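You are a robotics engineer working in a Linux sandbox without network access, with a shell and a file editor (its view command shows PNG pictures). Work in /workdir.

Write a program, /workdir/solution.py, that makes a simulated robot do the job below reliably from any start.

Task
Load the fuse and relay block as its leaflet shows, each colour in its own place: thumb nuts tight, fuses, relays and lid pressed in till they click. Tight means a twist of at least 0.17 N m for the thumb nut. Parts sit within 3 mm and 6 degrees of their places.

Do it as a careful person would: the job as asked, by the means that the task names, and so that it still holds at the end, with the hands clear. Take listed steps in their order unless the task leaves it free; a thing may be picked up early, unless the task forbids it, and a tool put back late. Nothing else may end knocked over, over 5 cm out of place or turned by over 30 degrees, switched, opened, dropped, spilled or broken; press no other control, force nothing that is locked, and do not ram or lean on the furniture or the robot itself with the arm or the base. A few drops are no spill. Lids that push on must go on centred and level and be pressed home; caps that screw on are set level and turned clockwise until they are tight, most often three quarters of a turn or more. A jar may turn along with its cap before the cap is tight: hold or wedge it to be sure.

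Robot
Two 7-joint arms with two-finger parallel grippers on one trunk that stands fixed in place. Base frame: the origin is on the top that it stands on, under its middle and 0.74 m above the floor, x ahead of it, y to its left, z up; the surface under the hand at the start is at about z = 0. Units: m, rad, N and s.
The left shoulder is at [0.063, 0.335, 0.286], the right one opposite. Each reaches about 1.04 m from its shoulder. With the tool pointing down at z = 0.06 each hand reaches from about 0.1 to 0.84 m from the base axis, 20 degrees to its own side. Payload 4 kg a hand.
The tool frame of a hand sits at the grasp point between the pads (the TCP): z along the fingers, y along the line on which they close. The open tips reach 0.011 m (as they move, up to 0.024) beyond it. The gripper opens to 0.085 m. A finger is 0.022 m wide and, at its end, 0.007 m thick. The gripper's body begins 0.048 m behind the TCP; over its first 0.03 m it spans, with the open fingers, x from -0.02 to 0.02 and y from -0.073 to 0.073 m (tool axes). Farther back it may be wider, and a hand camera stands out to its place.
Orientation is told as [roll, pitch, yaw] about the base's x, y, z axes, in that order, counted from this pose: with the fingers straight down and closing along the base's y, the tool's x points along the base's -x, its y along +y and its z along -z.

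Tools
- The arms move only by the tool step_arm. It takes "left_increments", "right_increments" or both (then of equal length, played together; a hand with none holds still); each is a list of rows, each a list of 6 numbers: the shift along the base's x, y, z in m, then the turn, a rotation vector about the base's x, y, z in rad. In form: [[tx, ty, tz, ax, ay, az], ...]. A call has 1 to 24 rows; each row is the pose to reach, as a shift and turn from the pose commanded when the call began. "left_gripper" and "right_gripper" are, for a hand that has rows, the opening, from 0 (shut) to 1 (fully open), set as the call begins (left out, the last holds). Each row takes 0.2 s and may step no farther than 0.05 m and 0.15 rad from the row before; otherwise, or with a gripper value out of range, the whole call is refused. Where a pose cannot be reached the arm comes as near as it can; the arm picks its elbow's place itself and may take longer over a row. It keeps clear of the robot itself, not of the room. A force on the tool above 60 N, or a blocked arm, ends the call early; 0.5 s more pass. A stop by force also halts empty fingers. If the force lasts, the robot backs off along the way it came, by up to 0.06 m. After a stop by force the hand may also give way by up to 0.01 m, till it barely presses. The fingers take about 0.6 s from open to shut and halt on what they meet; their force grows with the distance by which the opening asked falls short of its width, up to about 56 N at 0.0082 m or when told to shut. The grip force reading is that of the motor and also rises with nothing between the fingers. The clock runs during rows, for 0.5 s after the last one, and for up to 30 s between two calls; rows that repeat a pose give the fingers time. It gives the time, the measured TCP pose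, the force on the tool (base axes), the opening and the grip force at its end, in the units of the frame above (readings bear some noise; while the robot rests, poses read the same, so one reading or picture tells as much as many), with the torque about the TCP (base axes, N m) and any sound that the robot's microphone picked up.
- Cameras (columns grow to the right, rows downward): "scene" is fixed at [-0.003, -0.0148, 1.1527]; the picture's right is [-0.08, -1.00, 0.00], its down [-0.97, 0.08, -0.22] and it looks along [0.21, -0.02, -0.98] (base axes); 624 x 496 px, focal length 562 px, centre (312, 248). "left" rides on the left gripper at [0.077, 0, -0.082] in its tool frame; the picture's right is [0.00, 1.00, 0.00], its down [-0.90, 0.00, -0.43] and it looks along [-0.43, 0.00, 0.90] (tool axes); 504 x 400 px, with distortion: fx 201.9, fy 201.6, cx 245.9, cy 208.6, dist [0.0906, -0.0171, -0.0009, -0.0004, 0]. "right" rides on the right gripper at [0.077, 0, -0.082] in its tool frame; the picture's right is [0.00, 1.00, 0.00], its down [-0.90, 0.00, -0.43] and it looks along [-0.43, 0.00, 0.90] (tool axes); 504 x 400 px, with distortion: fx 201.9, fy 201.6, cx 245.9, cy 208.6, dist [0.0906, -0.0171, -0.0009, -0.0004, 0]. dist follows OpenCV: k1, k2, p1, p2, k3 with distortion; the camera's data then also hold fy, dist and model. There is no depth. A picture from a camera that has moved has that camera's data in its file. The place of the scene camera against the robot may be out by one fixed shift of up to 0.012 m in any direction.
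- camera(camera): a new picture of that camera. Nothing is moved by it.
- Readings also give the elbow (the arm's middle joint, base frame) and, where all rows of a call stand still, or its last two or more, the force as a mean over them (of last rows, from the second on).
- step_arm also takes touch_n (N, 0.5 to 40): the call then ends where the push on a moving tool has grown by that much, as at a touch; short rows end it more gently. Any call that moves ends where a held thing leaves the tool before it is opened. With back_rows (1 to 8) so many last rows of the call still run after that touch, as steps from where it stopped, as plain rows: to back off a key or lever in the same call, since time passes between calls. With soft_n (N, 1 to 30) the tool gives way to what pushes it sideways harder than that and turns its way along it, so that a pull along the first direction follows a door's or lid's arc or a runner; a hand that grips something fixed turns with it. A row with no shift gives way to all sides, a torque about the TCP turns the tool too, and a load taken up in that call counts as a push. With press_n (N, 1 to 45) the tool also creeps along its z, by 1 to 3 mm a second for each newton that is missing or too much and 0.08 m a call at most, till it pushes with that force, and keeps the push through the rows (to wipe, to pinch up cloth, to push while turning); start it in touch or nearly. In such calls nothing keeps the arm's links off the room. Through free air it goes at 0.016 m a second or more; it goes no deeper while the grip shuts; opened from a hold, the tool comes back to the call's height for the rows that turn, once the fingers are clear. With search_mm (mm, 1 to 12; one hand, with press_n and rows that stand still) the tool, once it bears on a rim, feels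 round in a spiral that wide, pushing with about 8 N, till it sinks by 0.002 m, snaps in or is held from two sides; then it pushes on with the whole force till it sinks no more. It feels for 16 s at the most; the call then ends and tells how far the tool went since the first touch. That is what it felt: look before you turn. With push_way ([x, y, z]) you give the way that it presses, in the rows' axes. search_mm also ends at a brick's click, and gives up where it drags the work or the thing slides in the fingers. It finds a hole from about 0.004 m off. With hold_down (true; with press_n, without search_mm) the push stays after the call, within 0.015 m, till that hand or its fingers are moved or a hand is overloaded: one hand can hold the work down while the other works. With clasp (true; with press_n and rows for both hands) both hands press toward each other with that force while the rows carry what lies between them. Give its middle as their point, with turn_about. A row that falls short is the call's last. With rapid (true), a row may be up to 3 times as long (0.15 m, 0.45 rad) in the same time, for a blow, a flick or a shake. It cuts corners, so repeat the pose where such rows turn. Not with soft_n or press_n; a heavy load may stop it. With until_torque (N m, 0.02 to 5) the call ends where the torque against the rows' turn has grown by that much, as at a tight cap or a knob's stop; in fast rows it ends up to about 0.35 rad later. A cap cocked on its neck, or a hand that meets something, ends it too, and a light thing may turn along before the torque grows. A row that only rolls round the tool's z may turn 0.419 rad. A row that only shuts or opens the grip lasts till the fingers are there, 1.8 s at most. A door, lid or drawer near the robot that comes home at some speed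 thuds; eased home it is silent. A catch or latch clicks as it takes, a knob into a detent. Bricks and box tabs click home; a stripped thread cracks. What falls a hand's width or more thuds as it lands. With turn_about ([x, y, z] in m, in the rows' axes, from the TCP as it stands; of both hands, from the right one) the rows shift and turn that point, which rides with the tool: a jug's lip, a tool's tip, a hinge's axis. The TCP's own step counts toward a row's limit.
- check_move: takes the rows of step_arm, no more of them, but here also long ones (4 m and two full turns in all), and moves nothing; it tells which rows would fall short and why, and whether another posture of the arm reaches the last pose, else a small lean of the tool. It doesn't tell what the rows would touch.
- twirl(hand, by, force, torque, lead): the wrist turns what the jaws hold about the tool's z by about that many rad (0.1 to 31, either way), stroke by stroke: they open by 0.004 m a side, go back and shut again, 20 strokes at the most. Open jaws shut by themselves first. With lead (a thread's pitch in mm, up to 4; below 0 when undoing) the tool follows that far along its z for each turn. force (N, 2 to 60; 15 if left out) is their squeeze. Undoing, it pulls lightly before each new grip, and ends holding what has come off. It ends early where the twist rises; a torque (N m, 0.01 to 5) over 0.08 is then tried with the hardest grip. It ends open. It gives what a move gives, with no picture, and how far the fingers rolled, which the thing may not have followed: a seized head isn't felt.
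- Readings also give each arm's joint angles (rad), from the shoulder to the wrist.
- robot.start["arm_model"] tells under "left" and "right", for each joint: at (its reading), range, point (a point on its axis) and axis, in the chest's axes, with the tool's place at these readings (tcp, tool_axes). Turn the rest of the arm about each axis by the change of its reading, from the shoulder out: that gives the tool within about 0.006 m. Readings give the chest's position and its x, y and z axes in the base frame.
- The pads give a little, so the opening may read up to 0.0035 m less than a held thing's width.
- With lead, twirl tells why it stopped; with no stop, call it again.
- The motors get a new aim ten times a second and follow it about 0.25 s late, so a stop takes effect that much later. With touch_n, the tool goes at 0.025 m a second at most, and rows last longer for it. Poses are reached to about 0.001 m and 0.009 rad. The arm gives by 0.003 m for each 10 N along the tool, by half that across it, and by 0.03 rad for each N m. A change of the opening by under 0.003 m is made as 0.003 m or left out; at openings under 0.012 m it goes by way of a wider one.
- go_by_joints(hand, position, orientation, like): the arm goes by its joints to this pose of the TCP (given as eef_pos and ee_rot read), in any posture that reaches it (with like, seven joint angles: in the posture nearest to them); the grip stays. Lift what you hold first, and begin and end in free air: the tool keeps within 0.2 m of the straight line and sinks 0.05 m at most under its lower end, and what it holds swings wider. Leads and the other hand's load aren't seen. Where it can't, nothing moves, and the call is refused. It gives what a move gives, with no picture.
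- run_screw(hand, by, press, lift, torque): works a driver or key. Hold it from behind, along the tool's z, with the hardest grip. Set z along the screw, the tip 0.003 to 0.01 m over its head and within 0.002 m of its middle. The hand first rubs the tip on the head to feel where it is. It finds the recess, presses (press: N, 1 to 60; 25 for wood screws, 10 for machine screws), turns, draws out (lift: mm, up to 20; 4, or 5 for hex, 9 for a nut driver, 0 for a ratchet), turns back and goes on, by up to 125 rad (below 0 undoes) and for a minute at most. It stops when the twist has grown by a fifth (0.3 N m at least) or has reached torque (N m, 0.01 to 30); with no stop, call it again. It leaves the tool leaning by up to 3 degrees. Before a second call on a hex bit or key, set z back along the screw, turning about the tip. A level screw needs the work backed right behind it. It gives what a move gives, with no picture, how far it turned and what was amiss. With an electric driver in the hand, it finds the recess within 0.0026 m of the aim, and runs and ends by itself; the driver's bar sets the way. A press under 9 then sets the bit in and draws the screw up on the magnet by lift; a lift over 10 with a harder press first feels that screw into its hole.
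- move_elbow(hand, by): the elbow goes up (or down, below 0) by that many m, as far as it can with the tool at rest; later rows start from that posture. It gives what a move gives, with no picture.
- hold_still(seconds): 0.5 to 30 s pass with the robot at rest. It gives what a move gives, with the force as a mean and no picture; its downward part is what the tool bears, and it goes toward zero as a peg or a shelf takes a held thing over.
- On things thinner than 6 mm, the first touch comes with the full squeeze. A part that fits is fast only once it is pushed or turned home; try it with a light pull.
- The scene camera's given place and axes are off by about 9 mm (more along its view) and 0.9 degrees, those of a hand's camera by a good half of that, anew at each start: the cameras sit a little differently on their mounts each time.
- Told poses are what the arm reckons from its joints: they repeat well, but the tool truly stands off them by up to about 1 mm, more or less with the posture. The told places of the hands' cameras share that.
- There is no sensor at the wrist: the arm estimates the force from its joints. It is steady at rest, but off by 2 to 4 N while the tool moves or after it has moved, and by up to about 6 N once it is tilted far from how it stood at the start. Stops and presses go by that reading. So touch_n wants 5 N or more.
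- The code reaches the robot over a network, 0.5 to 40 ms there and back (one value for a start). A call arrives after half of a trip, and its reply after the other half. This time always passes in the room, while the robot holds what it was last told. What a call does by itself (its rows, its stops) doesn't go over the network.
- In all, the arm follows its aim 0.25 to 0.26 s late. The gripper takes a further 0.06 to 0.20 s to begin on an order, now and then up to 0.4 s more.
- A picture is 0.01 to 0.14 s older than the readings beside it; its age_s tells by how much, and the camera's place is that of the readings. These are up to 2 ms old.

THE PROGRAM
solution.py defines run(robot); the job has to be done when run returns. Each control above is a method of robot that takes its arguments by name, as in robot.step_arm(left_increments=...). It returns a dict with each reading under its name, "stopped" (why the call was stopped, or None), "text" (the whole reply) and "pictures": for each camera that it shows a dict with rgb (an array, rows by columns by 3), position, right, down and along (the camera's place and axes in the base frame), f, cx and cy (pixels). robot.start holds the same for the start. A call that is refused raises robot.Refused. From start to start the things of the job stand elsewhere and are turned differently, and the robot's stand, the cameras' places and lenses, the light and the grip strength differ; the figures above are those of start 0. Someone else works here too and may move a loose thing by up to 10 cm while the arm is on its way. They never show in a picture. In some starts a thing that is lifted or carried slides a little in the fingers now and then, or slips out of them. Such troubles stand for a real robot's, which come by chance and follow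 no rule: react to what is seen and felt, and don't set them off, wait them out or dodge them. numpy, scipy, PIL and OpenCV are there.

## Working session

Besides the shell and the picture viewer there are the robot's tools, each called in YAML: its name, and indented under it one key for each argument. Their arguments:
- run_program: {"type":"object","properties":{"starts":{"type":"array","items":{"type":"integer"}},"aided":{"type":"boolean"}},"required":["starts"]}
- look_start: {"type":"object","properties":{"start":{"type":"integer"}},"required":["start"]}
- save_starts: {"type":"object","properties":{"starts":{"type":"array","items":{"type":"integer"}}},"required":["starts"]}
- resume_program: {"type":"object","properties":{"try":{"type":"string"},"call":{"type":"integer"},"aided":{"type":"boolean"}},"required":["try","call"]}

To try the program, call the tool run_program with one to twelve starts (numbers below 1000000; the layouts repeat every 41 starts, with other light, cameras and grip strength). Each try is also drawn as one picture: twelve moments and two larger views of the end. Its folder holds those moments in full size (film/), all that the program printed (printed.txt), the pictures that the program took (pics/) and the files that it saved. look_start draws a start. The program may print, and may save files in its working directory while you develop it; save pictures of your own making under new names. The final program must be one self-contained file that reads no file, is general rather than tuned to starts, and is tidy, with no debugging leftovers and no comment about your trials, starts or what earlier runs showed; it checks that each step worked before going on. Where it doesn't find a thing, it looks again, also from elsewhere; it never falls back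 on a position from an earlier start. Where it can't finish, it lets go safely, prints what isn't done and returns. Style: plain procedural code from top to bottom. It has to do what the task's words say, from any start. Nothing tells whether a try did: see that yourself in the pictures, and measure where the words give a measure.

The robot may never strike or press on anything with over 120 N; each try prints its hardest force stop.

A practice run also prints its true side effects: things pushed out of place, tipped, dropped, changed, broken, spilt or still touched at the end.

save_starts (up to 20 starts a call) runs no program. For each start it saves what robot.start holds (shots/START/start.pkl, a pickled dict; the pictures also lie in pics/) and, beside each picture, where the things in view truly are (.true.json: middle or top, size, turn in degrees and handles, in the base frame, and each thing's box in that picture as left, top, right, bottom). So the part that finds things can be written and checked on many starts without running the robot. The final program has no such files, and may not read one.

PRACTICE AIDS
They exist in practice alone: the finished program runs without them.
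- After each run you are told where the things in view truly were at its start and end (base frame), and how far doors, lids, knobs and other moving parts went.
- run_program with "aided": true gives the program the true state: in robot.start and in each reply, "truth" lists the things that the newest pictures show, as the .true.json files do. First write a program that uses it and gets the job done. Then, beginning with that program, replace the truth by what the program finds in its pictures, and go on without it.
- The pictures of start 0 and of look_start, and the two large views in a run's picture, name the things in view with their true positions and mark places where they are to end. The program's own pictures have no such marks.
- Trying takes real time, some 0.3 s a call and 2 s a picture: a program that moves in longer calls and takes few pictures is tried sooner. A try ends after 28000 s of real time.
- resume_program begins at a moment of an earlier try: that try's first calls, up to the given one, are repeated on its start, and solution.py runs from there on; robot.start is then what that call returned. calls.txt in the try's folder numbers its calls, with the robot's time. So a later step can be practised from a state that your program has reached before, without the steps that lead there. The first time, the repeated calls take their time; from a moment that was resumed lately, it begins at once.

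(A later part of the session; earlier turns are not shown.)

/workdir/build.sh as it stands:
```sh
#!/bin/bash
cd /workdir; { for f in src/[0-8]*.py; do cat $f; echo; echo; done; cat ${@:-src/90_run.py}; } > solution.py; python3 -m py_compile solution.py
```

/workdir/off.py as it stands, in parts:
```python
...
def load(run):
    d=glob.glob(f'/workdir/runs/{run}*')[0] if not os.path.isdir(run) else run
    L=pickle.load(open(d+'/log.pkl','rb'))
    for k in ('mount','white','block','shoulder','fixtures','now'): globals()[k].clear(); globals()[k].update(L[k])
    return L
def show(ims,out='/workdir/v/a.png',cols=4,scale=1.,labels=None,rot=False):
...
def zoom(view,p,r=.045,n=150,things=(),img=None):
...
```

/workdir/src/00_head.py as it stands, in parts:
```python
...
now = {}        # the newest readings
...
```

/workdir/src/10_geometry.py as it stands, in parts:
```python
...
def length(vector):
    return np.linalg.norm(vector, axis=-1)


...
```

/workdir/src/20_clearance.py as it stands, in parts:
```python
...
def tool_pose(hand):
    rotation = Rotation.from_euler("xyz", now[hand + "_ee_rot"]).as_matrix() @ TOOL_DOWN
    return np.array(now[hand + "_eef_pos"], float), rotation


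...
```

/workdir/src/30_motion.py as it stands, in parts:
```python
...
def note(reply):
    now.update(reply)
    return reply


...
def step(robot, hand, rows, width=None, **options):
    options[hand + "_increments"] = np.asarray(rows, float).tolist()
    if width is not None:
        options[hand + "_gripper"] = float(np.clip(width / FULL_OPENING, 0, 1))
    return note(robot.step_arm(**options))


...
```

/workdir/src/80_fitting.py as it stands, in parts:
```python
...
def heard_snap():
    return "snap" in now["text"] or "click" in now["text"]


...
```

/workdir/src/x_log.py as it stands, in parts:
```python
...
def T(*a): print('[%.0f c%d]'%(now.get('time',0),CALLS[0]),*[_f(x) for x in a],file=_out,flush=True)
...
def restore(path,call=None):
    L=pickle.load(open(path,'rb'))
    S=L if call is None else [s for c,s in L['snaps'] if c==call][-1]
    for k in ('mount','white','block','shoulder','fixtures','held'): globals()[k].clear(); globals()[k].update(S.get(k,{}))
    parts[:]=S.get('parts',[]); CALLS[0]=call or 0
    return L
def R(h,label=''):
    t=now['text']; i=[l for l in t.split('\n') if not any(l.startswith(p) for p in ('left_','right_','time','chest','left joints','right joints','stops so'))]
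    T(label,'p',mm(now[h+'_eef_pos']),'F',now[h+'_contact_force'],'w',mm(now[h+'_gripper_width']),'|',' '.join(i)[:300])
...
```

```bash
cd /workdir && grep -n "" runs/015_start3/trace.txt | sed -n '22,200p' | cut -c1-260 | head -130
```

```text
22:[198 c133]    black relay [621.7, -160.5, 11.0] up[1.0, 0.0, 0.0] 0.5355
23:[198 c133]    purple relay [199.6, 48.5, 11.0] up[1.0, 0.0, 0.0] 0.555
24:[198 c133]    teal relay [491.9, -331.4, 11.0] up[1.0, 0.0, 0.0] 0.6055
25:[198 c133] == orange main fuse [52.4, 51.5]
26:[198 c133]   take left direct [261.2, 543.3, 7.0] up[0.0, 0.0, 1.0] v2.6 w19 gap8 tilt0 
27:[205 c136]     refit [1.3, -2.3, 0.0] 0.7deg fill 0.74 true-bel [-1.6, 2.0, 0.0] tilt 0 yaw -28.0
28:[216 c143]     held: fit [8.0, 0.0, -11.6] 20.8deg gain 0.064 world [0.0, -7.9, 11.7] true-bel [0.4, 3.2, -0.4] tilt 1 yaw -90.0
29:[216 c143]     seen [0.2, -0.4, -0.0] yaw 4.0 mrad
30:[221 c146]       step p [377.1, 211.0, 89.8] F [-0.7, -1.3, 1.0] w 18.8 | stopped in row 8 (left hand): the force on the tool changed by as much as was asked; the commanded pose now lies on the row's line, as far along as the tool got
31:[224 c147]       step p [376.3, 208.8, 79.6] F [-1.8, -1.6, 1.3] w 18.8 | the left tool went since the first touch: [-0.001, -0.002, -0.01] stopped in row 2 (left hand): it sank and bears again, or is held from two sides; the commanded pose is now the measu
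32:[224 c147]     in [-0.7, -2.4, 0.2]
33:[228 c149] == red thumb nut [52.4, 77.0]
34:[228 c149]   take right stage [122.6, 227.7, 12.5] up[0.0, 0.0, 1.0] v4.2 w25 gap8 tilt15 
35:[243 c155]     refit [0.7, -0.3, 0.0] 0.0deg fill 0.62 true-bel [-0.3, 0.6, 0.5] tilt 0 yaw -34.0
36:[249 c159]    !travel failed right [0.45, 0.24, 0.076] None [1.18, 0.77, -0.26, 1.58, -0.06, 0.66, -2.1]
37:[249 c159]     set down False [454.3, 240.3, 12.5] None
38:[249 c159]   !put aside
39:[258 c165]     set down True [134.5, 198.7, 12.5] ([-0.6, 0.2, -0.0], 0.63)
40:[258 c165]   take right direct [133.9, 198.9, 12.5] up[0.0, 0.0, 1.0] v2.1 w25 gap8 tilt0 
41:[259 c168]     refit [0.3, 0.1, 0.0] 0.0deg fill 0.60 true-bel [-0.2, 1.0, 0.5] tilt 0 yaw -18.0
42:[274 c176]     held: fit [-5.9, -0.0, 7.2] 2.9deg gain 0.060 world [5.9, 0.0, -7.3] true-bel [0.6, -0.4, -0.2] tilt 1 yaw -161.0
43:[274 c176]     seen [0.6, 0.2, -0.4] yaw 4.8 mrad
44:[279 c179]     in [-1.8, -0.3, 1.6]
45:[455 c183]     tight True p [377.2, 236.3, 90.1] F [0.2, -1.0, 4.0] w 35.6 | fingers rolled: 1.309 strokes: 3 stopped: the twist at the wrist rose to the torque asked for
46:[457 c185] == red thumb nut [52.4, 26.0]
47:[457 c185]   take right stage [183.3, 385.4, 12.5] up[0.0, 0.0, 1.0] v4.2 w25 gap8 tilt15 
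48:[457 c186]     short right [0.185, 0.381, 0.036] [1.32, 0.66, 0.33, 0.17, -0.19, -2.41] right hand would fall short: row 8, 9, 10, 11, 12, 13, 14, 15, 19, 20, 21, 22, 23, 24 (row 8: joint 4 at its end (1 is at the shoulder); short by 0.015 m and 0.175 rad; 
49:[457 c186]    !travel failed right [0.185, 0.381, 0.076] None [1.0, 1.01, -0.16, 0.8, 0.13, 1.38, -0.18]
50:[457 c186]   !take failed
51:[457 c186]   take right stage [183.3, 385.4, 12.5] up[0.0, 0.0, 1.0] v4.2 w25 gap8 tilt15 
52:[457 c187]     short right [0.185, 0.381, 0.036] [1.32, 0.66, 0.33, 0.17, -0.19, -2.41] right hand would fall short: row 8, 9, 10, 11, 12, 13, 14, 15, 19, 20, 21, 22, 23, 24 (row 8: joint 4 at its end (1 is at the shoulder); short by 0.015 m and 0.175 rad; 
53:[457 c187]    !travel failed right [0.185, 0.381, 0.076] None [1.0, 1.01, -0.16, 0.8, 0.13, 1.38, -0.18]
54:[457 c187]   !take failed
55:[457 c187]   take left stage [183.3, 385.4, 12.5] up[0.0, 0.0, 1.0] v4.1 w25 gap8 tilt30 
56:[471 c192]     refit [-0.8, -0.6, 0.0] 0.0deg fill 0.70 true-bel [0.5, 1.2, 0.5] tilt 0 yaw 50.0
57:[488 c202]     set down True [453.9, 320.3, 12.5] ([0.1, -0.6, -0.0], 0.68)
58:[488 c202]   take left direct [454.0, 319.6, 12.5] up[0.0, 0.0, 1.0] v2.3 w25 gap8 tilt0 
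59:[490 c205]     refit [-0.2, -0.0, 0.0] 0.0deg fill 0.64 true-bel [0.2, -0.6, 0.5] tilt 0 yaw -67.0
60:[503 c213]     held: fit [7.8, 0.0, -7.4] 17.9deg gain 0.052 world [-0.1, 7.8, 7.5] true-bel [0.6, -0.4, -0.2] tilt 1 yaw 148.0
61:[503 c213]     seen [0.7, -0.1, 0.2] yaw 6.1 mrad
62:[508 c216]       step p [377.0, 184.8, 98.3] F [-0.2, -3.1, 1.5] w 24.0 | stopped in row 6 (left hand): the force on the tool changed by as much as was asked; the commanded pose now lies on the row's line, as far along as the tool got
63:[508 c216]     in [-0.6, -1.2, 2.5]
64:[686 c220]     tight True p [376.9, 185.8, 92.2] F [0.2, -1.3, 0.8] w 35.6 | fingers rolled: 1.693 strokes: 3 stopped: the twist at the wrist rose to the torque asked for
65:[688 c222] == green fuse [-5.0, 101.0]
66:[688 c222]   take right stage [356.6, -273.2, 4.5] up[1.0, 0.0, 0.0] v2.3 w29 gap8 tilt0 
67:[697 c227]     refit [-0.3, -1.2, 0.0] 0.0deg fill 0.78 true-bel [-0.3, 1.4, 0.5] tilt 90 yaw -132.0
68:[715 c238]     set down True [416.8, -279.9, 4.5] ([-1.1, -1.7, -0.0], 0.8)
69:[715 c238]   take right direct [415.7, -281.6, 4.5] up[1.0, 0.0, 0.0] v0.6 w29 gap8 tilt60 
70:[723 c242]     refit [1.4, -0.4, 0.0] 2.1deg fill 0.86 true-bel [-2.1, 0.0, 0.5] tilt 90 yaw 60.0
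71:[736 c250]     held: fit [-1.7, -0.0, 1.8] -1.1deg gain 0.039 world [0.0, 2.4, -0.7] true-bel [-0.3, 0.5, -0.4] tilt 1 yaw -90.0
72:[736 c250]     seen [-0.3, 1.0, -1.0] yaw 6.4 mrad
73:[742 c253]       step p [319.8, 243.4, 78.1] F [-1.9, -1.7, 1.2] w 29.2 | stopped in row 13 (right hand): the force on the tool changed by as much as was asked; the commanded pose now lies on the row's line, as far along as the tool got
74:[759 c254]       step p [319.9, 240.8, 73.2] F [-1.3, 2.4, 5.6] w 29.2 | the right tool went since the first touch: [-0.0003, -0.0026, -0.0041]
75:[759 c254]     in [0.2, -2.0, -1.3]
76:[767 c258]       step p [319.6, 262.0, 88.0] F [-0.9, -1.0, 2.6] w 0.0 | stopped in row 15 (right hand): the force on the tool changed by as much as was asked; the commanded pose now lies on the row's line, as far along as the tool got
77:[772 c261]       step p [320.3, 262.8, 82.2] F [-2.6, -6.0, 25.4] w 0.0 | heard: snap
78:[772 c262]     push from 6.8 to 1.1
79:[774 c263] == blue fuse [-5.0, 73.0]
80:[774 c263]   take right direct [306.6, -340.4, 4.5] up[1.0, 0.0, 0.0] v0.1 w29 gap8 tilt60 
81:[778 c266]     refit [-0.6, -0.7, 0.0] 0.6deg fill 0.85 true-bel [0.1, 1.1, 0.5] tilt 90 yaw 22.0
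82:[790 c273]     held: fit [-2.5, -0.0, 1.8] -1.9deg gain 0.103 world [-0.0, 3.1, -0.3] true-bel [-0.1, -0.4, 0.5] tilt 2 yaw -90.0
83:[790 c273]     seen [-0.2, 0.2, 0.0] yaw 3.2 mrad
84:[796 c276]     in [0.4, 0.2, 2.0]
85:[803 c280]       step p [320.1, 232.5, 91.4] F [-2.5, -0.4, 1.5] w 0.0 | stopped in row 14 (right hand): the force on the tool changed by as much as was asked; the commanded pose now lies on the row's line, as far along as the tool got
86:[809 c284]   !push failed from 9.2 to 5.2
87:[811 c285]   !lost blue fuse [319.8, 232.6, 42.0] True
88:[848 c307]   looked for blue fuse [320.3, 232.0, 61.5] up[0.0, 0.0, -1.0] 0.5545 true-bel [-0.3, 1.0, -14.5] tilt 0 yaw -90.0
89:[848 c307]   take left stage [210.7, -269.3, 4.5] up[1.0, 0.0, 0.0] v1.7 w29 gap8 tilt0 
90:[865 c314]     refit [-1.0, 1.0, 0.0] 0.3deg fill 0.85 true-bel [0.3, -0.7, 0.5] tilt 90 yaw 63.0
91:[880 c324]     set down True [256.8, -280.7, 4.5] ([-0.0, -0.4, 0.0], 0.87)
92:[880 c324]   take right direct [256.8, -281.2, 4.5] up[1.0, 0.0, 0.0] v0.2 w29 gap8 tilt60 
93:[892 c330]     refit [1.0, -1.2, 0.0] 0.3deg fill 0.91 true-bel [-0.9, 0.4, 0.5] tilt 90 yaw 90.0
94:[906 c338]     held: fit [-2.3, -0.0, 1.7] 0.3deg gain 0.071 world [-0.0, 2.9, -0.3] true-bel [0.2, -0.2, 0.0] tilt 0 yaw -90.0
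95:[906 c338]     seen [-0.0, -0.0, 0.1] yaw 5.1 mrad
96:[909 c340]       step p [320.3, 214.8, 102.2] F [-1.9, 1.1, 2.3] w 29.2 | stopped in row 6 (right hand): the force on the tool changed by as much as was asked; the commanded pose now lies on the row's line, as far along as the tool got
97:[909 c340]   !not in [0.2, 0.8, 31.1]
98:[910 c341]   !put aside
99:[924 c348]     set down True [94.5, 198.5, 4.5] ([0.5, -0.7, 0.0], 0.87)
100:[924 c348]   take right direct [95.0, 197.8, 4.5] up[1.0, 0.0, 0.0] v0.2 w29 gap8 tilt60 
101:[926 c351]     refit [-0.0, 0.0, 0.0] 0.7deg fill 0.87 true-bel [-1.0, 0.2, 0.5] tilt 90 yaw 121.0
102:[939 c359]     held: fit [-1.9, 0.0, 1.8] -4.0deg gain 0.028 world [-0.0, 2.5, -0.7] true-bel [0.2, -0.3, -0.1] tilt 0 yaw -90.0
103:[939 c359]     seen [0.0, -0.1, -0.3] yaw 3.3 mrad
104:[942 c361]       step p [320.2, 214.9, 102.7] F [-0.1, -0.8, -1.1] w 29.2 | stopped in row 7 (right hand): the force on the tool changed by as much as was asked; the commanded pose now lies on the row's line, as far along as the tool got
105:[942 c361]   !not in [0.1, 0.9, 32.1]
106:[943 c362]   !put aside
107:[957 c369]     set down True [94.5, 198.5, 4.5] ([-0.3, 1.3, 0.0], 0.86)
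108:[957 c369]   take left direct [94.1, 199.7, 4.5] up[1.0, 0.0, 0.0] v-0.3 w29 gap8 tilt60 
109:[975 c376]     refit [0.1, -0.1, 0.0] 0.3deg fill 0.90 true-bel [-0.3, -0.7, 0.5] tilt 90 yaw 121.0
110:[988 c384]     held: fit [-2.3, 0.0, 1.0] -0.5deg gain 0.125 world [-0.0, 2.5, 0.3] true-bel [0.1, -0.7, 0.1] tilt 0 yaw -90.0
111:[988 c384]     seen [0.0, -0.2, 0.6] yaw 5.1 mrad
112:[991 c386]       step p [319.4, 214.0, 102.5] F [-2.0, -2.5, 1.3] w 29.2 | stopped in row 6 (left hand): the force on the tool changed by as much as was asked; the commanded pose now lies on the row's line, as far along as the tool got
113:[991 c386]   !not in [-0.0, -0.3, 31.0]
114:[992 c387]   !put aside
115:[1004 c393]     set down True [293.7, 359.5, 4.5] ([0.1, -0.7, 0.0], 0.92)
116:[1004 c393]   take left direct [293.8, 358.7, 4.5] up[1.0, 0.0, 0.0] v-0.1 w29 gap8 tilt60 
117:[1005 c396]     refit [0.2, 0.3, 0.0] 0.7deg fill 0.92 true-bel [0.1, 1.0, 0.5] tilt 90 yaw -60.0
118:[1017 c404]     held: fit [5.7, -0.0, -7.0] 20.2deg gain 0.134 world [-0.0, 8.4, 3.2] true-bel [0.4, 1.1, 0.1] tilt 1 yaw 90.0
119:[1017 c404]     seen [0.4, -0.4, -0.0] yaw 4.7 mrad
120:[1020 c406]       step p [320.4, 249.9, 101.9] F [-0.7, -1.8, 0.0] w 29.2 | stopped in row 6 (left hand): the force on the tool changed by as much as was asked; the commanded pose now lies on the row's line, as far along as the tool got
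121:[1020 c406]   !not in [0.8, -0.8, 30.9]
122:[1021 c407]   !put aside
123:[1033 c414]     set down True [293.7, 359.5, 4.5] ([-0.4, -0.5, 0.0], 0.92)
124:[1033 c414]   take left direct [293.2, 359.0, 4.5] up[1.0, 0.0, 0.0] v-0.1 w29 gap8 tilt60 
125:[1035 c417]     refit [0.1, 0.1, 0.0] 0.3deg fill 0.92 true-bel [-0.3, 1.0, 0.5] tilt 90 yaw -60.0
126:[1047 c425]     held: fit [5.8, 0.0, -7.9] 23.8deg gain 0.167 world [-0.1, 9.0, 3.9] true-bel [0.2, 0.9, 1.4] tilt 0 yaw 91.0
127:[1047 c425]     seen [0.9, -0.2, 0.2] yaw 4.8 mrad
128:[1049 c427]       step p [319.9, 250.2, 101.2] F [-1.0, -2.6, 1.7] w 29.2 | stopped in row 6 (left hand): the force on the tool changed by as much as was asked; the commanded pose now lies on the row's line, as far along as the tool got
129:[1049 c427]   !not in [-0.2, -0.8, 30.0]
130:[1050 c428]   !put aside
131:[1063 c435]     set down True [293.7, 359.5, 4.5] ([-1.7, 0.9, -0.0], 0.92)
132:[1063 c435]   take left direct [292.0, 360.4, 4.5] up[1.0, 0.0, 0.0] v-1.2 w29 gap8 tilt45 
133:[1070 c439]     refit [2.4, -1.4, 0.0] 1.7deg fill 0.71 true-bel [-2.4, 2.1, 0.5] tilt 90 yaw -60.0
134:[1082 c447]     held: fit [-2.0, 0.0, -0.9] -14.0deg gain 0.193 world [-0.0, 2.1, -0.8] true-bel [0.4, -0.6, 3.5] tilt 1 yaw 90.0
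135:[1082 c447]     seen [-0.2, 0.2, 0.9] yaw 6.8 mrad
136:[1085 c449]       step p [319.1, 254.5, 99.7] F [0.5, -4.2, -0.1] w 29.2 | stopped in row 7 (left hand): the force on the tool changed by as much as was asked; the commanded pose now lies on the row's line, as far along as the tool got
137:[1085 c449]   !not in [0.1, -0.3, 27.4]
138:[1086 c450]   !put aside
139:[1099 c457]     set down True [293.7, 359.5, 4.5] ([-0.3, 1.5, 0.0], 0.72)
140:[1099 c457]   take left direct [293.3, 361.0, 4.5] up[1.0, 0.0, 0.0] v-1.4 w29 gap5 tilt45 
141:[1101 c460]     refit [0.2, -0.0, 0.0] 1.4deg fill 0.72 true-bel [-0.5, 2.1, 0.5] tilt 90 yaw -89.0
142:[1113 c468]     held: fit [-4.6, -0.0, -0.4] -27.2deg gain 0.193 world [0.0, 3.5, -3.0] true-bel [0.1, -0.6, 0.9] tilt 0 yaw 90.0
143:[1113 c468]     seen [-0.2, 0.2, 0.8] yaw 6.8 mrad
144:[1116 c470]       step p [318.2, 253.8, 102.3] F [-0.2, -3.9, 0.0] w 29.2 | stopped in row 6 (left hand): the force on the tool changed by as much as was asked; the commanded pose now lies on the row's line, as far along as the tool got
145:[1116 c470]   !not in [-0.7, -1.1, 30.2]
146:[1117 c471]   !put aside
147:[1130 c478]     set down True [293.7, 359.5, 4.5] ([0.8, -1.4, 0.0], 0.72)
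148:[1130 c478]   take left direct [294.4, 358.0, 4.5] up[1.0, 0.0, 0.0] v-0.8 w29 gap8 tilt45 
149:[1132 c481]     refit [-0.3, 0.7, 0.0] 1.4deg fill 0.72 true-bel [-0.1, 2.3, 0.5] tilt 90 yaw -90.0
150:[1144 c489]     held: fit [-1.9, 0.0, -2.7] -10.5deg gain 0.117 world [0.0, 3.3, 0.6] true-bel [0.2, 1.0, 0.0] tilt 0 yaw 90.0
151:[1144 c489]     seen [-0.7, 0.9, 1.4] yaw 9.3 mrad
```

```bash
cd /workdir; grep -v "held: fit\|seen \[" runs/015_start0/trace.txt | sed -n '24,400p' | sed 's/stopped in row [0-9]* ([a-z]* hand): //; s/the force on the tool changed by as much as was asked.*/TOUCH/' | cut -c1-170 | head -175
```

```text
[185 c124]   take right direct [190.7, 158.4, 7.0] up[0.0, 0.0, 1.0] v2.6 w19 gap8 tilt0 
[190 c127]     refit [0.9, 1.3, 0.0] 2.2deg fill 0.85 true-bel [-0.5, 0.3, 0.0] tilt 0 yaw -92.0
[208 c138]     in [-0.6, 0.7, 0.7]
[210 c140] == red thumb nut [52.4, 77.0]
[210 c140]   take left direct [314.0, 53.4, 12.5] up[0.0, 0.0, 1.0] v1.8 w25 gap8 tilt0 
[219 c145]     refit [0.3, 0.2, 0.0] 0.0deg fill 0.60 true-bel [-0.3, 1.4, 0.5] tilt 0 yaw -111.0
[234 c155]     in [-1.1, -0.1, 1.2]
[420 c159]     tight True p [326.8, -14.0, 90.5] F [-2.4, -3.4, 1.0] w 35.7 | fingers rolled: 1.239 strokes: 3 stopped: the twist at the wrist rose to the torque asked fo
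[422 c161] == red thumb nut [52.4, 26.0]
[422 c161]   take left stage [105.3, 29.6, 12.5] up[0.0, 0.0, 1.0] v4.3 w25 gap8 tilt15 
[432 c165]     refit [0.4, 0.7, 0.0] 0.0deg fill 0.68 true-bel [-0.8, 0.8, 0.5] tilt 0 yaw 160.0
[445 c175]     set down True [205.7, 69.8, 12.5] ([0.6, -0.7, -0.0], 0.58)
[445 c175]   take left direct [206.4, 69.1, 12.5] up[0.0, 0.0, 1.0] v2.3 w25 gap8 tilt0 
[448 c178]     refit [-0.5, 0.3, 0.0] 0.0deg fill 0.63 true-bel [0.2, 0.6, 0.5] tilt 0 yaw 117.0
[466 c189]     in [-0.1, 0.7, 1.2]
[653 c193]     tight True p [327.3, -64.1, 91.1] F [-0.2, -1.1, 1.8] w 36.0 | fingers rolled: 1.658 strokes: 3 stopped: the twist at the wrist rose to the torque asked fo
[655 c195] == green fuse [-5.0, 101.0]
[655 c195]   take right direct [301.2, -567.1, 4.5] up[1.0, 0.0, 0.0] v-0.7 w29 gap8 tilt45 
[666 c201]     refit [0.8, 0.3, 0.0] 2.1deg fill 0.48 true-bel [-1.0, 1.8, 0.5] tilt 90 yaw -152.0
[688 c212]     in [-0.1, 0.2, 1.5]
[695 c216]       step p [271.0, 10.5, 87.6] F [-0.2, -0.5, 1.1] w 0.0 | TOUCH
[697 c217]       step p [271.2, 10.7, 82.2] F [-0.8, -1.1, 14.2] w 0.0 | heard: snap
[698 c218]     push from 5.1 to -0.2
[699 c219] == blue fuse [-5.0, 73.0]
[699 c219]   take left stage [141.9, -28.4, 4.5] up[1.0, 0.0, 0.0] v2.1 w29 gap8 tilt15 
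[716 c225]     refit [0.4, -0.2, 0.0] 0.5deg fill 0.90 true-bel [-0.4, 0.6, 0.5] tilt 90 yaw 160.0
[731 c235]     set down True [326.4, 189.1, 4.5] ([1.0, -1.0, -0.0], 0.88)
[731 c235]   take left direct [327.4, 188.1, 4.5] up[1.0, 0.0, 0.0] v0.6 w29 gap8 tilt60 
[740 c239]     refit [-0.1, 0.5, 0.0] 0.3deg fill 0.90 true-bel [-0.2, 0.4, 0.5] tilt 90 yaw 60.0
[758 c250]     in [0.2, 0.1, 1.8]
[766 c254]       step p [270.7, -18.2, 87.8] F [-0.7, -2.3, 2.7] w 0.0 | TOUCH
[768 c255]       step p [270.6, -18.6, 82.4] F [0.0, 0.1, 18.8] w 0.0 | heard: snap
[769 c256]     push from 5.9 to 0.7
[770 c257] == red fuse [-5.0, 45.0]
[770 c257]   take right stage [416.8, -148.9, 4.5] up[1.0, 0.0, 0.0] v2.7 w29 gap8 tilt0 
[781 c262]     refit [0.1, 0.3, 0.0] 1.0deg fill 0.85 true-bel [0.1, 1.6, 0.5] tilt 90 yaw 164.0
[796 c272]     set down True [165.7, 70.0, 4.5] ([-0.3, -1.4, -0.0], 0.85)
[796 c272]   take left direct [165.4, 68.6, 4.5] up[1.0, 0.0, 0.0] v0.6 w29 gap8 tilt60 
[810 c278]     refit [-1.3, -0.1, 0.0] 0.5deg fill 0.88 true-bel [0.9, 1.5, 0.5] tilt 90 yaw -149.0
[827 c288]     in [0.1, 0.1, 1.5]
[834 c292]       step p [270.0, -46.3, 88.1] F [-1.1, -1.4, 1.2] w 0.0 | TOUCH
[837 c293]       step p [269.9, -46.9, 82.4] F [-2.0, 1.0, 16.3] w 0.0 | heard: snap
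[838 c294]     push from 6.5 to 0.9
[839 c295] == yellow fuse [-5.0, 17.0]
[839 c295]   take right stage [432.6, -216.2, 4.5] up[1.0, 0.0, 0.0] v2.6 w29 gap8 tilt0 
[850 c300]     refit [0.0, 0.6, 0.0] 0.1deg fill 0.90 true-bel [-0.6, 1.6, 0.5] tilt 90 yaw 139.0
[866 c310]     set down True [205.9, 109.8, 4.5] ([0.6, -1.2, -0.0], 0.9)
[866 c310]   take left direct [206.6, 108.5, 4.5] up[1.0, 0.0, 0.0] v0.6 w29 gap8 tilt60 
[882 c317]     refit [-0.8, -0.0, 0.0] 2.0deg fill 0.89 true-bel [0.3, 1.5, 0.5] tilt 90 yaw -150.0
[900 c327]     in [-0.3, -0.1, 1.0]
[907 c331]       step p [269.9, -74.5, 88.1] F [0.1, -0.9, 2.2] w 0.0 | TOUCH
[909 c332]       step p [270.6, -74.2, 82.8] F [-1.5, 1.0, 15.8] w 0.0 | heard: snap
[910 c333]     push from 6.2 to 2.0
[911 c334] == red fuse [-51.0, 101.0]
[911 c334]   take right stage [335.8, -248.9, 4.5] up[1.0, 0.0, 0.0] v-1.8 w29 gap8 tilt0 
[924 c339]     refit [0.1, -1.1, 0.0] 2.1deg fill 0.86 true-bel [0.1, 3.0, 0.5] tilt 90 yaw -104.0
[940 c349]     set down True [206.2, 149.8, 4.5] ([2.4, -2.4, -0.0], 0.86)
[940 c349]   take right direct [208.6, 147.4, 4.5] up[1.0, 0.0, 0.0] v0.6 w29 gap8 tilt60 
[947 c353]     refit [-0.6, -0.4, 0.0] 0.4deg fill 0.86 true-bel [-0.0, 1.0, 0.5] tilt 90 yaw 150.0
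[965 c363]     in [-0.5, -0.0, 1.6]
[973 c367]       step p [225.5, 11.2, 88.4] F [0.4, -0.4, 1.1] w 0.0 | TOUCH
[975 c368]       step p [224.5, 11.4, 82.0] F [-1.9, -2.3, 16.4] w 0.0 | heard: snap
[976 c369]     push from 5.8 to -0.6
[977 c370] == green fuse [-51.0, 73.0]
[977 c370]   take right stage [380.9, -245.0, 4.5] up[1.0, 0.0, 0.0] v2.8 w29 gap8 tilt0 
[982 c373]     refit [0.9, 0.1, 0.0] 0.3deg fill 0.82 true-bel [-0.9, 1.9, 0.5] tilt 90 yaw -26.0
[999 c383]     set down True [165.7, 70.0, 4.5] ([0.7, -0.3, 0.0], 0.8)
[999 c383]   take left direct [166.4, 69.6, 4.5] up[1.0, 0.0, 0.0] v0.5 w29 gap8 tilt60 
[1012 c389]     refit [-1.0, 0.1, 0.0] 0.9deg fill 0.17 true-bel [0.6, 1.2, 0.5] tilt 90 yaw -150.0
[1012 c389]   !lost green fuse [166.4, 69.6, 4.5] False
[1012 c389]   !take failed
[1024 c399]   looked for green fuse [165.7, 69.9, 4.5] up[1.0, 0.0, 0.0] 0.856 true-bel [0.3, 1.1, 0.5] tilt 90 yaw -150.0
[1024 c399]   take left direct [165.7, 69.9, 4.5] up[1.0, 0.0, 0.0] v0.5 w29 gap8 tilt60 
[1030 c402]     refit [-0.1, -0.1, 0.0] 0.5deg fill 0.17 true-bel [0.4, 1.2, 0.5] tilt 90 yaw -150.0
[1030 c402]   !lost green fuse [165.7, 69.9, 4.5] False
[1030 c402]   !take failed
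[1043 c412]   looked for green fuse [166.5, 70.2, 4.5] up[1.0, 0.0, 0.0] 0.8376 true-bel [-0.5, 0.8, 0.5] tilt 90 yaw -150.0
[1043 c412]   take right direct [166.5, 70.2, 4.5] up[1.0, 0.0, 0.0] v-0.4 w29 gap8 tilt60 
[1058 c418]     refit [-0.1, -0.8, 0.0] 1.4deg fill 0.17 true-bel [-0.3, 1.6, 0.5] tilt 90 yaw -150.0
[1058 c418]   !lost green fuse [166.5, 70.2, 4.5] False
[1058 c418]   !take failed
[1068 c427]   looked for green fuse [166.9, 69.8, 4.5] up[1.0, 0.0, 0.0] 0.8679 true-bel [-0.9, 1.2, 0.5] tilt 90 yaw -150.0
[1068 c427]   take right direct [166.9, 69.8, 4.5] up[1.0, 0.0, 0.0] v-0.5 w29 gap8 tilt60 
[1079 c431]     refit [-0.7, -0.4, 0.0] 1.1deg fill 0.15 true-bel [-0.1, 1.6, 0.5] tilt 90 yaw -150.0
[1079 c431]   !lost green fuse [166.9, 69.8, 4.5] False
[1079 c431]   !take failed
[1090 c440]   looked for green fuse [167.0, 69.8, 4.5] up[1.0, 0.0, 0.0] 0.8531 true-bel [-1.0, 1.2, 0.5] tilt 90 yaw -150.0
[1090 c440]   take right direct [167.0, 69.8, 4.5] up[1.0, 0.0, 0.0] v-0.5 w29 gap8 tilt60 
[1101 c444]     refit [-0.6, -0.5, 0.0] 0.3deg fill 0.16 true-bel [-0.4, 1.7, 0.5] tilt 90 yaw -150.0
[1101 c444]   !lost green fuse [167.0, 69.8, 4.5] False
[1101 c444]   !take failed
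[1111 c453]   looked for green fuse [166.9, 69.8, 4.5] up[1.0, 0.0, 0.0] 0.8586 true-bel [-0.9, 1.2, 0.5] tilt 90 yaw -150.0
[1111 c453]   take left direct [166.9, 69.8, 4.5] up[1.0, 0.0, 0.0] v-0.6 w29 gap8 tilt45 
[1126 c459]     refit [-0.7, -0.0, 0.0] 0.8deg fill 0.40 true-bel [-0.2, 1.2, 0.5] tilt 90 yaw -150.0
[1132 c463]    !travel failed left [0.224, -0.039, 0.111] None [0.09, 0.82, -0.45, 2.2, -0.5, 0.71, 2.59]
[1132 c463]   !put aside
[1141 c469]     set down True [165.7, 70.0, 4.5] ([0.6, -2.0, 0.0], 0.43)
[1141 c469]   take left direct [166.3, 67.9, 4.5] up[1.0, 0.0, 0.0] v-0.6 w29 gap8 tilt45 
[1142 c472]     refit [-0.3, -0.1, 0.0] 0.4deg fill 0.39 true-bel [0.0, 1.2, 0.5] tilt 90 yaw -150.0
[1149 c476]    !travel failed left [0.224, -0.039, 0.111] None [0.11, 0.82, -0.44, 2.19, -0.52, 0.72, 2.62]
[1149 c476]   !put aside
[1157 c482]     set down True [165.7, 70.0, 4.5] ([0.2, 0.1, 0.0], 0.41)
[1157 c482]   take left direct [166.0, 70.1, 4.5] up[1.0, 0.0, 0.0] v-0.6 w29 gap8 tilt45 
[1159 c485]     refit [-0.5, 0.0, 0.0] 0.4deg fill 0.39 true-bel [0.6, 0.8, 0.5] tilt 90 yaw -151.0
[1165 c489]    !travel failed left [0.224, -0.039, 0.111] None [0.11, 0.82, -0.45, 2.18, -0.47, 0.73, 2.58]
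[1165 c489]   !put aside
[1173 c495]     set down True [165.7, 70.0, 4.5] ([0.1, -2.0, -0.0], 0.38)
[1173 c495]   take right direct [165.8, 68.0, 4.5] up[1.0, 0.0, 0.0] v-0.8 w29 gap8 tilt45 
[1188 c502]     refit [0.5, -0.3, 0.0] 0.7deg fill 0.18 true-bel [-0.4, 1.2, 0.5] tilt 90 yaw -151.0
[1188 c502]   !lost green fuse [165.8, 68.0, 4.5] False
[1188 c502]   !take failed
[1199 c511]   looked for green fuse [166.6, 68.4, 4.5] up[1.0, 0.0, 0.0] 0.8591 true-bel [-0.6, 0.6, 0.5] tilt 90 yaw -151.0
[1199 c511]   take right direct [166.6, 68.4, 4.5] up[1.0, 0.0, 0.0] v-0.8 w29 gap8 tilt45 
[1209 c515]     refit [0.3, -0.3, 0.0] 0.7deg fill 0.18 true-bel [-0.9, 0.9, 0.5] tilt 90 yaw -151.0
[1209 c515]   !lost green fuse [166.6, 68.4, 4.5] False
[1209 c515]   !take failed
[1218 c524]   looked for green fuse [166.4, 68.3, 4.5] up[1.0, 0.0, 0.0] 0.8624 true-bel [-0.4, 0.7, 0.5] tilt 90 yaw -151.0
[1218 c524]   take right direct [166.4, 68.3, 4.5] up[1.0, 0.0, 0.0] v-0.8 w29 gap8 tilt45 
[1228 c528]     refit [-0.0, -0.1, 0.0] 0.7deg fill 0.19 true-bel [-0.4, 0.8, 0.5] tilt 90 yaw -151.0
[1228 c528]   !lost green fuse [166.4, 68.3, 4.5] False
[1228 c528]   !take failed
[1238 c537]   looked for green fuse [166.9, 68.2, 4.5] up[1.0, 0.0, 0.0] 0.8573 true-bel [-0.9, 0.8, 0.5] tilt 90 yaw -151.0
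[1238 c537]   take right direct [166.9, 68.2, 4.5] up[1.0, 0.0, 0.0] v-1.0 w29 gap8 tilt45 
[1243 c540]     refit [-0.9, -0.1, 0.0] 0.4deg fill 0.65 true-bel [-0.0, 0.9, 0.5] tilt 90 yaw -151.0
[1261 c550]     in [0.6, 0.4, 0.8]
[1269 c554]       step p [225.5, -17.3, 87.5] F [-1.7, -1.3, -1.2] w 0.0 | TOUCH
[1271 c555]       step p [225.1, -16.8, 82.4] F [-2.8, -3.0, 17.8] w 0.0 | heard: snap
[1272 c556]     push from 5.1 to 0.2
[1273 c557] == yellow fuse [-51.0, 45.0]
[1273 c557]   take left stage [286.2, -231.4, 4.5] up[1.0, 0.0, 0.0] v-3.6 w34 gap8 tilt15 
[1284 c561]     unwind right [-0.09, 0.33, 1.01, 1.53, -0.28, 1.44, 0.3] [-0.84, 0.23, -0.04, 1.45, 0.01, 1.46, -0.01]
[1291 c567]     refit [1.7, 4.3, 0.0] 6.0deg fill 0.70 true-bel [-0.9, -3.8, 7.5] tilt 117 yaw -17.0
[1291 c567]   !take failed
[1291 c567]   !make room
[1291 c567]   take left stage [214.0, -239.9, 11.0] up[1.0, 0.0, 0.0] v5.0 w28 gap8 tilt0 
[1298 c570]     refit [1.2, 0.9, 0.0] 3.6deg fill 0.68 true-bel [-0.2, -0.9, 0.0] tilt 90 yaw 1.0
[1316 c580]     set down True [165.7, 70.0, 11.0] ([0.3, 1.3, 0.0], 0.73)
[1316 c580]   !make room
[1316 c580]   !lost yellow fuse [287.9, -227.2, 4.5] False
[1335 c590]   looked for yellow fuse [286.6, -231.3, 12.1] up[0.88, 0.01, -0.47] 0.7467 true-bel [0.4, 0.3, -0.1] tilt 117 yaw -17.0
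[1335 c590]   take left stage [286.6, -231.3, 12.1] up[0.88, 0.01, -0.47] v-3.1 w29 gap5 tilt13 [0.0, 0.0, -20.0]
[1344 c594]     refit [0.3, 0.3, 0.0] 0.2deg fill 0.92 true-bel [0.2, -0.1, -0.1] tilt 117 yaw -17.0
[1349 c597]       step p [306.1, -249.5, 33.8] F [-0.9, -2.0, 2.5] w 0.0 | the force on the tool passed its limit at 60 N (the readings are from after the stop); the comm
[1349 c597]   !lost yellow fuse [306.1, -249.5, 33.8] True
[1350 c598]   !take failed
[1382 c618]   looked for yellow fuse [290.4, -230.1, 10.5] up[0.94, -0.03, -0.34] 0.7457 true-bel [0.6, 0.1, -0.5] tilt 108 yaw -4.0
[1382 c618]   take left stage [290.4, -230.1, 10.5] up[0.94, -0.03, -0.34] v-1.7 w34 gap8 tilt26 [-15.0, 0.0, 0.0]
[1389 c621]     refit [0.2, -0.6, 0.0] 0.3deg fill 0.91 true-bel [0.5, 0.7, -0.5] tilt 108 yaw -4.0
[1394 c624]   !lost yellow fuse [297.7, -235.8, 33.4] True
[1396 c625]   !take failed
[1518 c702]   looked for yellow fuse [308.3, -247.1, 17.0] up[0.0, 0.0, -1.0] 0.6717 true-bel [0.7, 2.1, 0.0] tilt 180 yaw 78.0
[1518 c702]   take right stage [308.3, -247.1, 17.0] up[0.0, 0.0, -1.0] v0.1 w29 gap8 tilt30 [0.0, 0.0, 20.0]
[1531 c708]     refit [0.9, 1.1, 0.0] 1.8deg fill 0.62 true-bel [-0.2, 1.0, 0.0] tilt 180 yaw 78.0
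[1538 c712]       step p [312.0, -264.5, 50.6] F [-2.7, -0.8, 0.0] w 0.0 | the held thing left the tool; the commanded pose is now the measured one
[1538 c712]   !lost yellow fuse [312.0, -264.5, 50.6] True
[1539 c713]   !take failed
[1564 c731]   looked for yellow fuse [307.5, -228.3, 17.0] up[0.0, 0.0, -1.0] 0.5835 true-bel [-0.5, 1.3, 0.0] tilt 180 yaw 17.0
[1564 c731]   !make room
[1564 c731]   !lost yellow fuse [307.5, -228.3, 17.0] False
[1592 c750]   looked for yellow fuse [307.3, -228.2, 17.0] up[0.0, 0.0, -1.0] 0.5728 true-bel [-0.3, 1.2, 0.0] tilt 180 yaw 17.0
[1592 c750]   !make room
[1592 c750]   !lost yellow fuse [307.3, -228.2, 17.0] False
[1686 c816]   looked for yellow fuse None 0.5728 None
[1774 c875]     unwind right [-1.62, 0.63, -1.48, 1.48, 0.62, 1.59, -0.61] [-0.84, 0.24, -0.04, 1.44, 0.01, 1.46, -0.0]
[1775 c877]   looked for yellow fuse None 0.5728 None
[1854 c932]   looked for yellow fuse None 0.5728 None
[1946 c990]   looked for yellow fuse None 0.5728 None
[2018 c1045]   looked for yellow fuse None 0.5728 None
[2113 c1110]   looked for yellow fuse [307.3, -227.2, 17.0] up[0.0, 0.0, -1.0] 0.4917 true-bel [-0.3, 0.2, 0.0] tilt 180 yaw 17.0
[2113 c1110]   !make room
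[2113 c1110]   !lost yellow fuse [307.3, -227.2, 17.0] False
[2113 c1110] !! FAILED
[2123 c1113] cpu 149.6976
```

```bash
cd /workdir && sed -n '275,287p' runs/015_start3/calls.txt | cut -c1-400
```

```text
275 793.1 s step_arm
276 796.2 s step_arm
277 797.1 s step_arm
278 798.2 s step_arm
279 799.6 s step_arm
280 802.9 s step_arm
281 805.6 s step_arm
282 806.9 s step_arm
283 808.0 s step_arm
284 808.7 s step_arm
285 810.6 s step_arm
286 810.6 s check_move
287 812.7 s step_arm
```

```bash
cd /workdir && cat > t21.py <<'E'
from off import *
L=load('015_start3')
for k,v in enumerate(L['views']):
    if 780<v['time']<910:
        print(k,v['tag'],round(v['time']),v['name'],[(t['name'],t['centre'],t['tilt'],t['yaw']) for t in v['truth'] if length(np.array(t['centre'][:2])-[.32,.24])<.035])
print(block)
print([t for t in L['views'][-1]['truth'] if 'block' in t['name']])
vs=[v for v in L['views'] if 811<v['time']<850][:6]
show([zoom(v,np.array([.32,.24,.05]),.05,300) for v in vs],cols=3)
E
python3 t21.py
```

```text
49 set_in 790 right [('maxi fuse', [0.32, 0.232, 0.089], 2, -90.0), ('maxi fuse', [0.32, 0.261, 0.041], 0, -90.0)]
50 close_ups 813 right [('maxi fuse', [0.32, 0.233, 0.047], 0, -90.0), ('maxi fuse', [0.32, 0.261, 0.041], 0, -90.0)]
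51 close_ups 821 right [('maxi fuse', [0.32, 0.233, 0.047], 0, -90.0), ('maxi fuse', [0.32, 0.261, 0.041], 0, -90.0)]
52 close_ups 829 right [('maxi fuse', [0.32, 0.233, 0.047], 0, -90.0), ('maxi fuse', [0.32, 0.261, 0.041], 0, -90.0)]
53 close_ups 832 right [('maxi fuse', [0.32, 0.233, 0.047], 0, -90.0), ('maxi fuse', [0.32, 0.261, 0.041], 0, -90.0)]
54 close_ups 840 right [('maxi fuse', [0.32, 0.233, 0.047], 0, -90.0), ('maxi fuse', [0.32, 0.261, 0.041], 0, -90.0)]
55 close_ups 848 right [('maxi fuse', [0.32, 0.233, 0.047], 0, -90.0), ('maxi fuse', [0.32, 0.261, 0.041], 0, -90.0)]
56 take 865 left [('maxi fuse', [0.32, 0.233, 0.047], 0, -90.0), ('maxi fuse', [0.32, 0.261, 0.041], 0, -90.0)]
57 set_down 880 left [('maxi fuse', [0.32, 0.233, 0.047], 0, -90.0), ('maxi fuse', [0.32, 0.261, 0.041], 0, -90.0)]
58 take 892 right [('maxi fuse', [0.32, 0.233, 0.047], 0, -90.0), ('maxi fuse', [0.32, 0.261, 0.041], 0, -90.0)]
59 set_in 906 right [('maxi fuse', [0.32, 0.233, 0.047], 0, -90.0), ('maxi fuse', [0.32, 0.261, 0.041], 0, -90.0), ('maxi fuse', [0.32, 0.232, 0.089], 0, -90.0)]
{'left': (array([0.32, 0.16, 0.  ]), array([[ 1., -0.,  0.],
       [ 0.,  1.,  0.],
       [ 0.,  0.,  1.]])), 'right': (array([0.33, 0.16, 0.  ]), array([[ 1., -0.,  0.],
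       [ 0.,  1.,  0.],
       [ 0.,  0.,  1.]]))}
[{'name': 'fuse block lid', 'centre': [0.443, 0.512, 0.036], 'size': [0.242, 0.162, 0.072], 'yaw': -91.0, 'tilt': 0, 'foot_top_z': [0.0, 0.072]}, {'name': 'fuse block leaflet', 'centre': [0.624, 0.16, 0.133], 'size': [0.42, 0.193, 0.265], 'yaw': -90.0, 'tilt': 0, 'foot_top_z': [0.0, 0.265]}]
```

View /workdir/v/a.png

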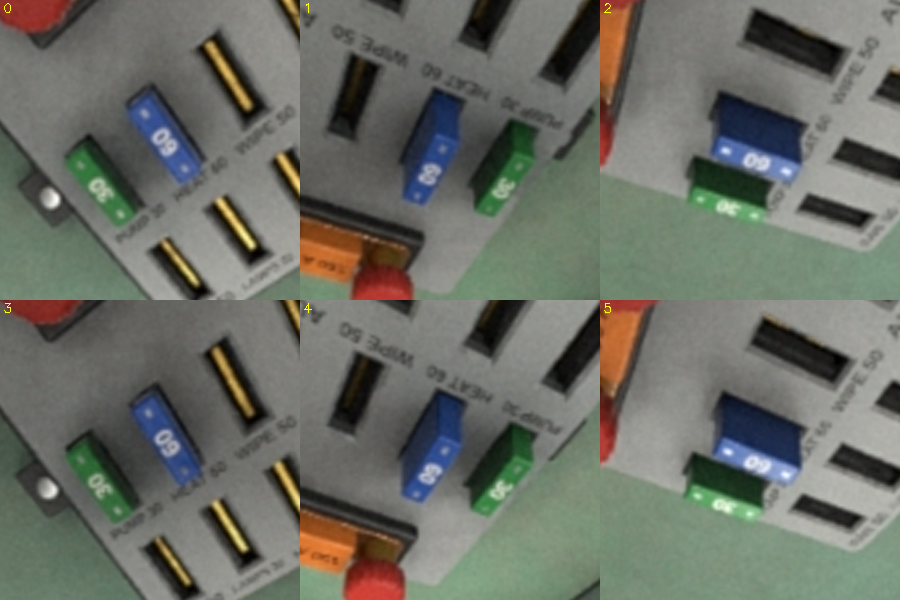

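```bash
cd /workdir && cat > src/x_e9.py <<'E'
def run(robot):
    restore('/workdir/runs/015_start3/log.pkl',263); note(robot.start)
    h='right'; R(h,'start'); T(np.round(now[h+'_joint angles'],2),now[h+'_ee_rot'])
    aim=tool_pose(h)[0][2]; home=aim-0.0092
    for depth in (0.007,0.012,0.016):
        way = home - depth - aim
        step(robot, h, np.outer(np.linspace(0, way, int(abs(way) / 0.0015) + 2)[1:], [0, 0, 1, 0, 0, 0]))
        aim=home-depth
        R(h,'d%.0f'%(depth*1e3)); T(now[h+'_ee_rot'],now[h+'_wrist_torque'])
    for k in range(3):
        step(robot,h,[[0,0,-.001,0,0,0],[0,0,-.002,0,0,0]]); R(h,'more')
E
./build.sh src/90_run.py src/x_log.py src/x_e9.py
```

```text
(no output)
```

resume_program:
  try: "015_start3"
  call: 280

```text
start 3: the program ran to its end; ended at 811 s after 6 calls; force stops 0; side effects: block fuse is still touched; picture: runs/016_start3/film.png
truly, at the start (base frame, m): main fuse middle [0.261, 0.543, 0.007], turned -28.0 degrees; maxi fuse middle [0.468, 0.053, 0.005], turned -8.0 degrees; maxi fuse middle [0.097, 0.048, 0.005], turned -102.0 degrees; maxi fuse middle [0.431, 0.164, 0.005], turned 11.0 degrees; maxi fuse middle [0.306, -0.34, 0.005], turned 22.0 degrees; maxi fuse middle [0.356, -0.273, 0.005], turned -132.0 degrees; maxi fuse middle [0.21, -0.269, 0.005], turned 63.0 degrees; maxi fuse middle [0.175, 0.247, 0.005], turned 7.0 degrees; maxi fuse middle [0.6, -0.11, 0.005], turned -87.0 degrees; plug-in relay middle [0.491, -0.332, 0.011], turned -15.0 degrees; plug-in relay middle [0.62, -0.162, 0.011], turned -86.0 degrees; plug-in relay middle [0.2, 0.048, 0.011], turned 7.0 degrees; plug-in relay middle [0.497, -0.26, 0.011], turned 98.0 degrees; plug-in relay middle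 [0.118, -0.082, 0.011], turned 174.0 degrees; thumb nut middle [0.183, 0.386, 0.013], turned 50.0 degrees; fuse block lid middle [0.443, 0.512, 0.036], turned -91.0 degrees
truly, at the end (base frame, m): main fuse middle [0.377, 0.212, 0.059], turned -90.0 degrees; maxi fuse middle [0.468, 0.053, 0.005], turned -8.0 degrees; maxi fuse middle [0.097, 0.048, 0.005], turned -102.0 degrees; maxi fuse middle [0.431, 0.164, 0.005], turned 11.0 degrees; maxi fuse middle [0.32, 0.234, 0.046], turned -90.0 degrees; maxi fuse middle [0.32, 0.261, 0.041], turned -90.0 degrees; maxi fuse middle [0.21, -0.269, 0.005], turned 63.0 degrees; maxi fuse middle [0.175, 0.247, 0.005], turned 7.0 degrees; maxi fuse middle [0.6, -0.11, 0.005], turned -87.0 degrees; plug-in relay middle [0.491, -0.332, 0.011], turned -15.0 degrees; plug-in relay middle [0.62, -0.162, 0.011], turned -86.0 degrees; plug-in relay middle [0.2, 0.048, 0.011], turned 7.0 degrees; plug-in relay middle [0.497, -0.26, 0.011], turned 98.0 degrees; plug-in relay middle [0.118, -0.082, 0.011], turned 174.0 degrees; thumb nut middle [0.377, 0.236, 0.066], turned -175.0 degrees; thumb nut middle [0.377, 0.186, 0.066], turned 136.0 degrees
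```

```bash
cd /workdir && cat runs/016_start3/trace.txt | cut -c1-300
```

```text
[803 c263] start p [320.0, 232.5, 91.6] F [-2.5, -0.4, 1.5] w 0.0 | stopped in row 14 (right hand): the force on the tool changed by as much as was asked; the commanded pose now lies on the row's line, as far along as the tool got
[803 c263] [1.4, 0.98, 0.61, 1.11, -0.55, 1.2, -2.38] [0.007, -0.002, 1.578]
[806 c263] d7 p [320.9, 233.8, 88.1] F [-3.5, -5.8, 19.4] w 0.0 | 
[806 c263] [0.005, -0.007, 1.576] [-0.08, -0.01, 0.01]
[807 c263] d12 p [320.5, 233.8, 87.7] F [-5.3, -8.7, 27.0] w 0.0 | 
[807 c263] [0.005, -0.007, 1.576] [-0.18, 0.01, -0.04]
[808 c263] d16 p [320.3, 233.6, 87.5] F [-6.3, -11.0, 33.1] w 0.0 | 
[808 c263] [0.005, -0.009, 1.576] [-0.26, 0.04, -0.02]
[809 c263] more p [320.4, 233.3, 87.3] F [-7.0, -12.3, 36.2] w 0.0 | 
[810 c263] more p [320.4, 233.3, 87.3] F [-7.3, -12.7, 37.8] w 0.0 | 
[811 c263] more p [320.4, 233.3, 87.3] F [-7.2, -14.8, 41.0] w 0.0 | 
```

```bash
cd /workdir && cat > src/x_e9.py <<'E'
def run(robot):
    restore('/workdir/runs/015_start3/log.pkl',263); note(robot.start)
    h='right'; R(h,'start')
    step(robot,h,[[0,0,-.0015,0,0,0],[0,0,-.003,0,0,0]]); R(h,'near')
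    for n in (15,25,35,44):
        try:
            step(robot,h,np.zeros((10,6)),press_n=n,soft_n=2); R(h,'press %d'%n); T(now[h+'_ee_rot'],now[h+'_wrist_torque'])
        except robot.Refused as e: T(e); break
        if heard_snap(): break
E
./build.sh src/90_run.py src/x_log.py src/x_e9.py
```

```text
(no output)
```

resume_program:
  try: "015_start3"
  call: 280

```text
start 3: the program ran to its end; ended at 809 s after 3 calls; force stops 0; side effects: block fuse is still touched; picture: runs/017_start3/film.png
truly, at the start (base frame, m): main fuse middle [0.261, 0.543, 0.007], turned -28.0 degrees; maxi fuse middle [0.468, 0.053, 0.005], turned -8.0 degrees; maxi fuse middle [0.097, 0.048, 0.005], turned -102.0 degrees; maxi fuse middle [0.431, 0.164, 0.005], turned 11.0 degrees; maxi fuse middle [0.306, -0.34, 0.005], turned 22.0 degrees; maxi fuse middle [0.356, -0.273, 0.005], turned -132.0 degrees; maxi fuse middle [0.21, -0.269, 0.005], turned 63.0 degrees; maxi fuse middle [0.175, 0.247, 0.005], turned 7.0 degrees; maxi fuse middle [0.6, -0.11, 0.005], turned -87.0 degrees; plug-in relay middle [0.491, -0.332, 0.011], turned -15.0 degrees; plug-in relay middle [0.62, -0.162, 0.011], turned -86.0 degrees; plug-in relay middle [0.2, 0.048, 0.011], turned 7.0 degrees; plug-in relay middle [0.497, -0.26, 0.011], turned 98.0 degrees; plug-in relay middle [0.118, -0.082, 0.011], turned 174.0 degrees; thumb nut middle [0.183, 0.386, 0.013], turned 50.0 degrees; fuse block lid middle [0.443, 0.512, 0.036], turned -91.0 degrees
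truly, at the end (base frame, m): main fuse middle [0.377, 0.212, 0.059], turned -90.0 degrees; maxi fuse middle [0.468, 0.053, 0.005], turned -8.0 degrees; maxi fuse middle [0.097, 0.048, 0.005], turned -102.0 degrees; maxi fuse middle [0.431, 0.164, 0.005], turned 11.0 degrees; maxi fuse middle [0.32, 0.233, 0.041], turned -90.0 degrees; maxi fuse middle [0.32, 0.261, 0.041], turned -90.0 degrees; maxi fuse middle [0.21, -0.269, 0.005], turned 63.0 degrees; maxi fuse middle [0.175, 0.247, 0.005], turned 7.0 degrees; plug-in relay middle [0.491, -0.332, 0.011], turned -15.0 degrees; plug-in relay middle [0.2, 0.048, 0.011], turned 7.0 degrees; plug-in relay middle [0.497, -0.26, 0.011], turned 98.0 degrees; plug-in relay middle [0.118, -0.082, 0.011], turned 174.0 degrees; thumb nut middle [0.377, 0.236, 0.066], turned -175.0 degrees; thumb nut middle [0.377, 0.186, 0.066], turned 136.0 degrees; fuse block lid middle [0.443, 0.512, 0.036], turned -91.0 degrees; fuse block leaflet middle [0.624, 0.16, 0.133], turned -90.0 degrees
```

```bash
cd /workdir && cat runs/017_start3/trace.txt | cut -c1-300
```

```text
[803 c263] start p [320.0, 232.5, 91.6] F [-2.5, -0.4, 1.5] w 0.0 | stopped in row 14 (right hand): the force on the tool changed by as much as was asked; the commanded pose now lies on the row's line, as far along as the tool got
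[804 c263] near p [320.2, 232.9, 90.9] F [-2.4, -0.5, 3.4] w 0.0 | 
[806 c263] press 15 p [320.9, 233.4, 87.9] F [-1.5, -2.5, 13.6] w 0.0 | 
[806 c263] [0.012, -0.009, 1.573] [-0.07, -0.15, 0.31]
[809 c263]       step p [321.1, 231.8, 81.9] F [1.1, -2.2, 25.2] w 0.0 | heard: snap
[809 c263] press 25 p [321.1, 231.8, 81.9] F [1.1, -2.2, 25.2] w 0.0 | heard: snap
[809 c263] [0.042, -0.014, 1.571] [-0.16, 0.21, 0.21]
```

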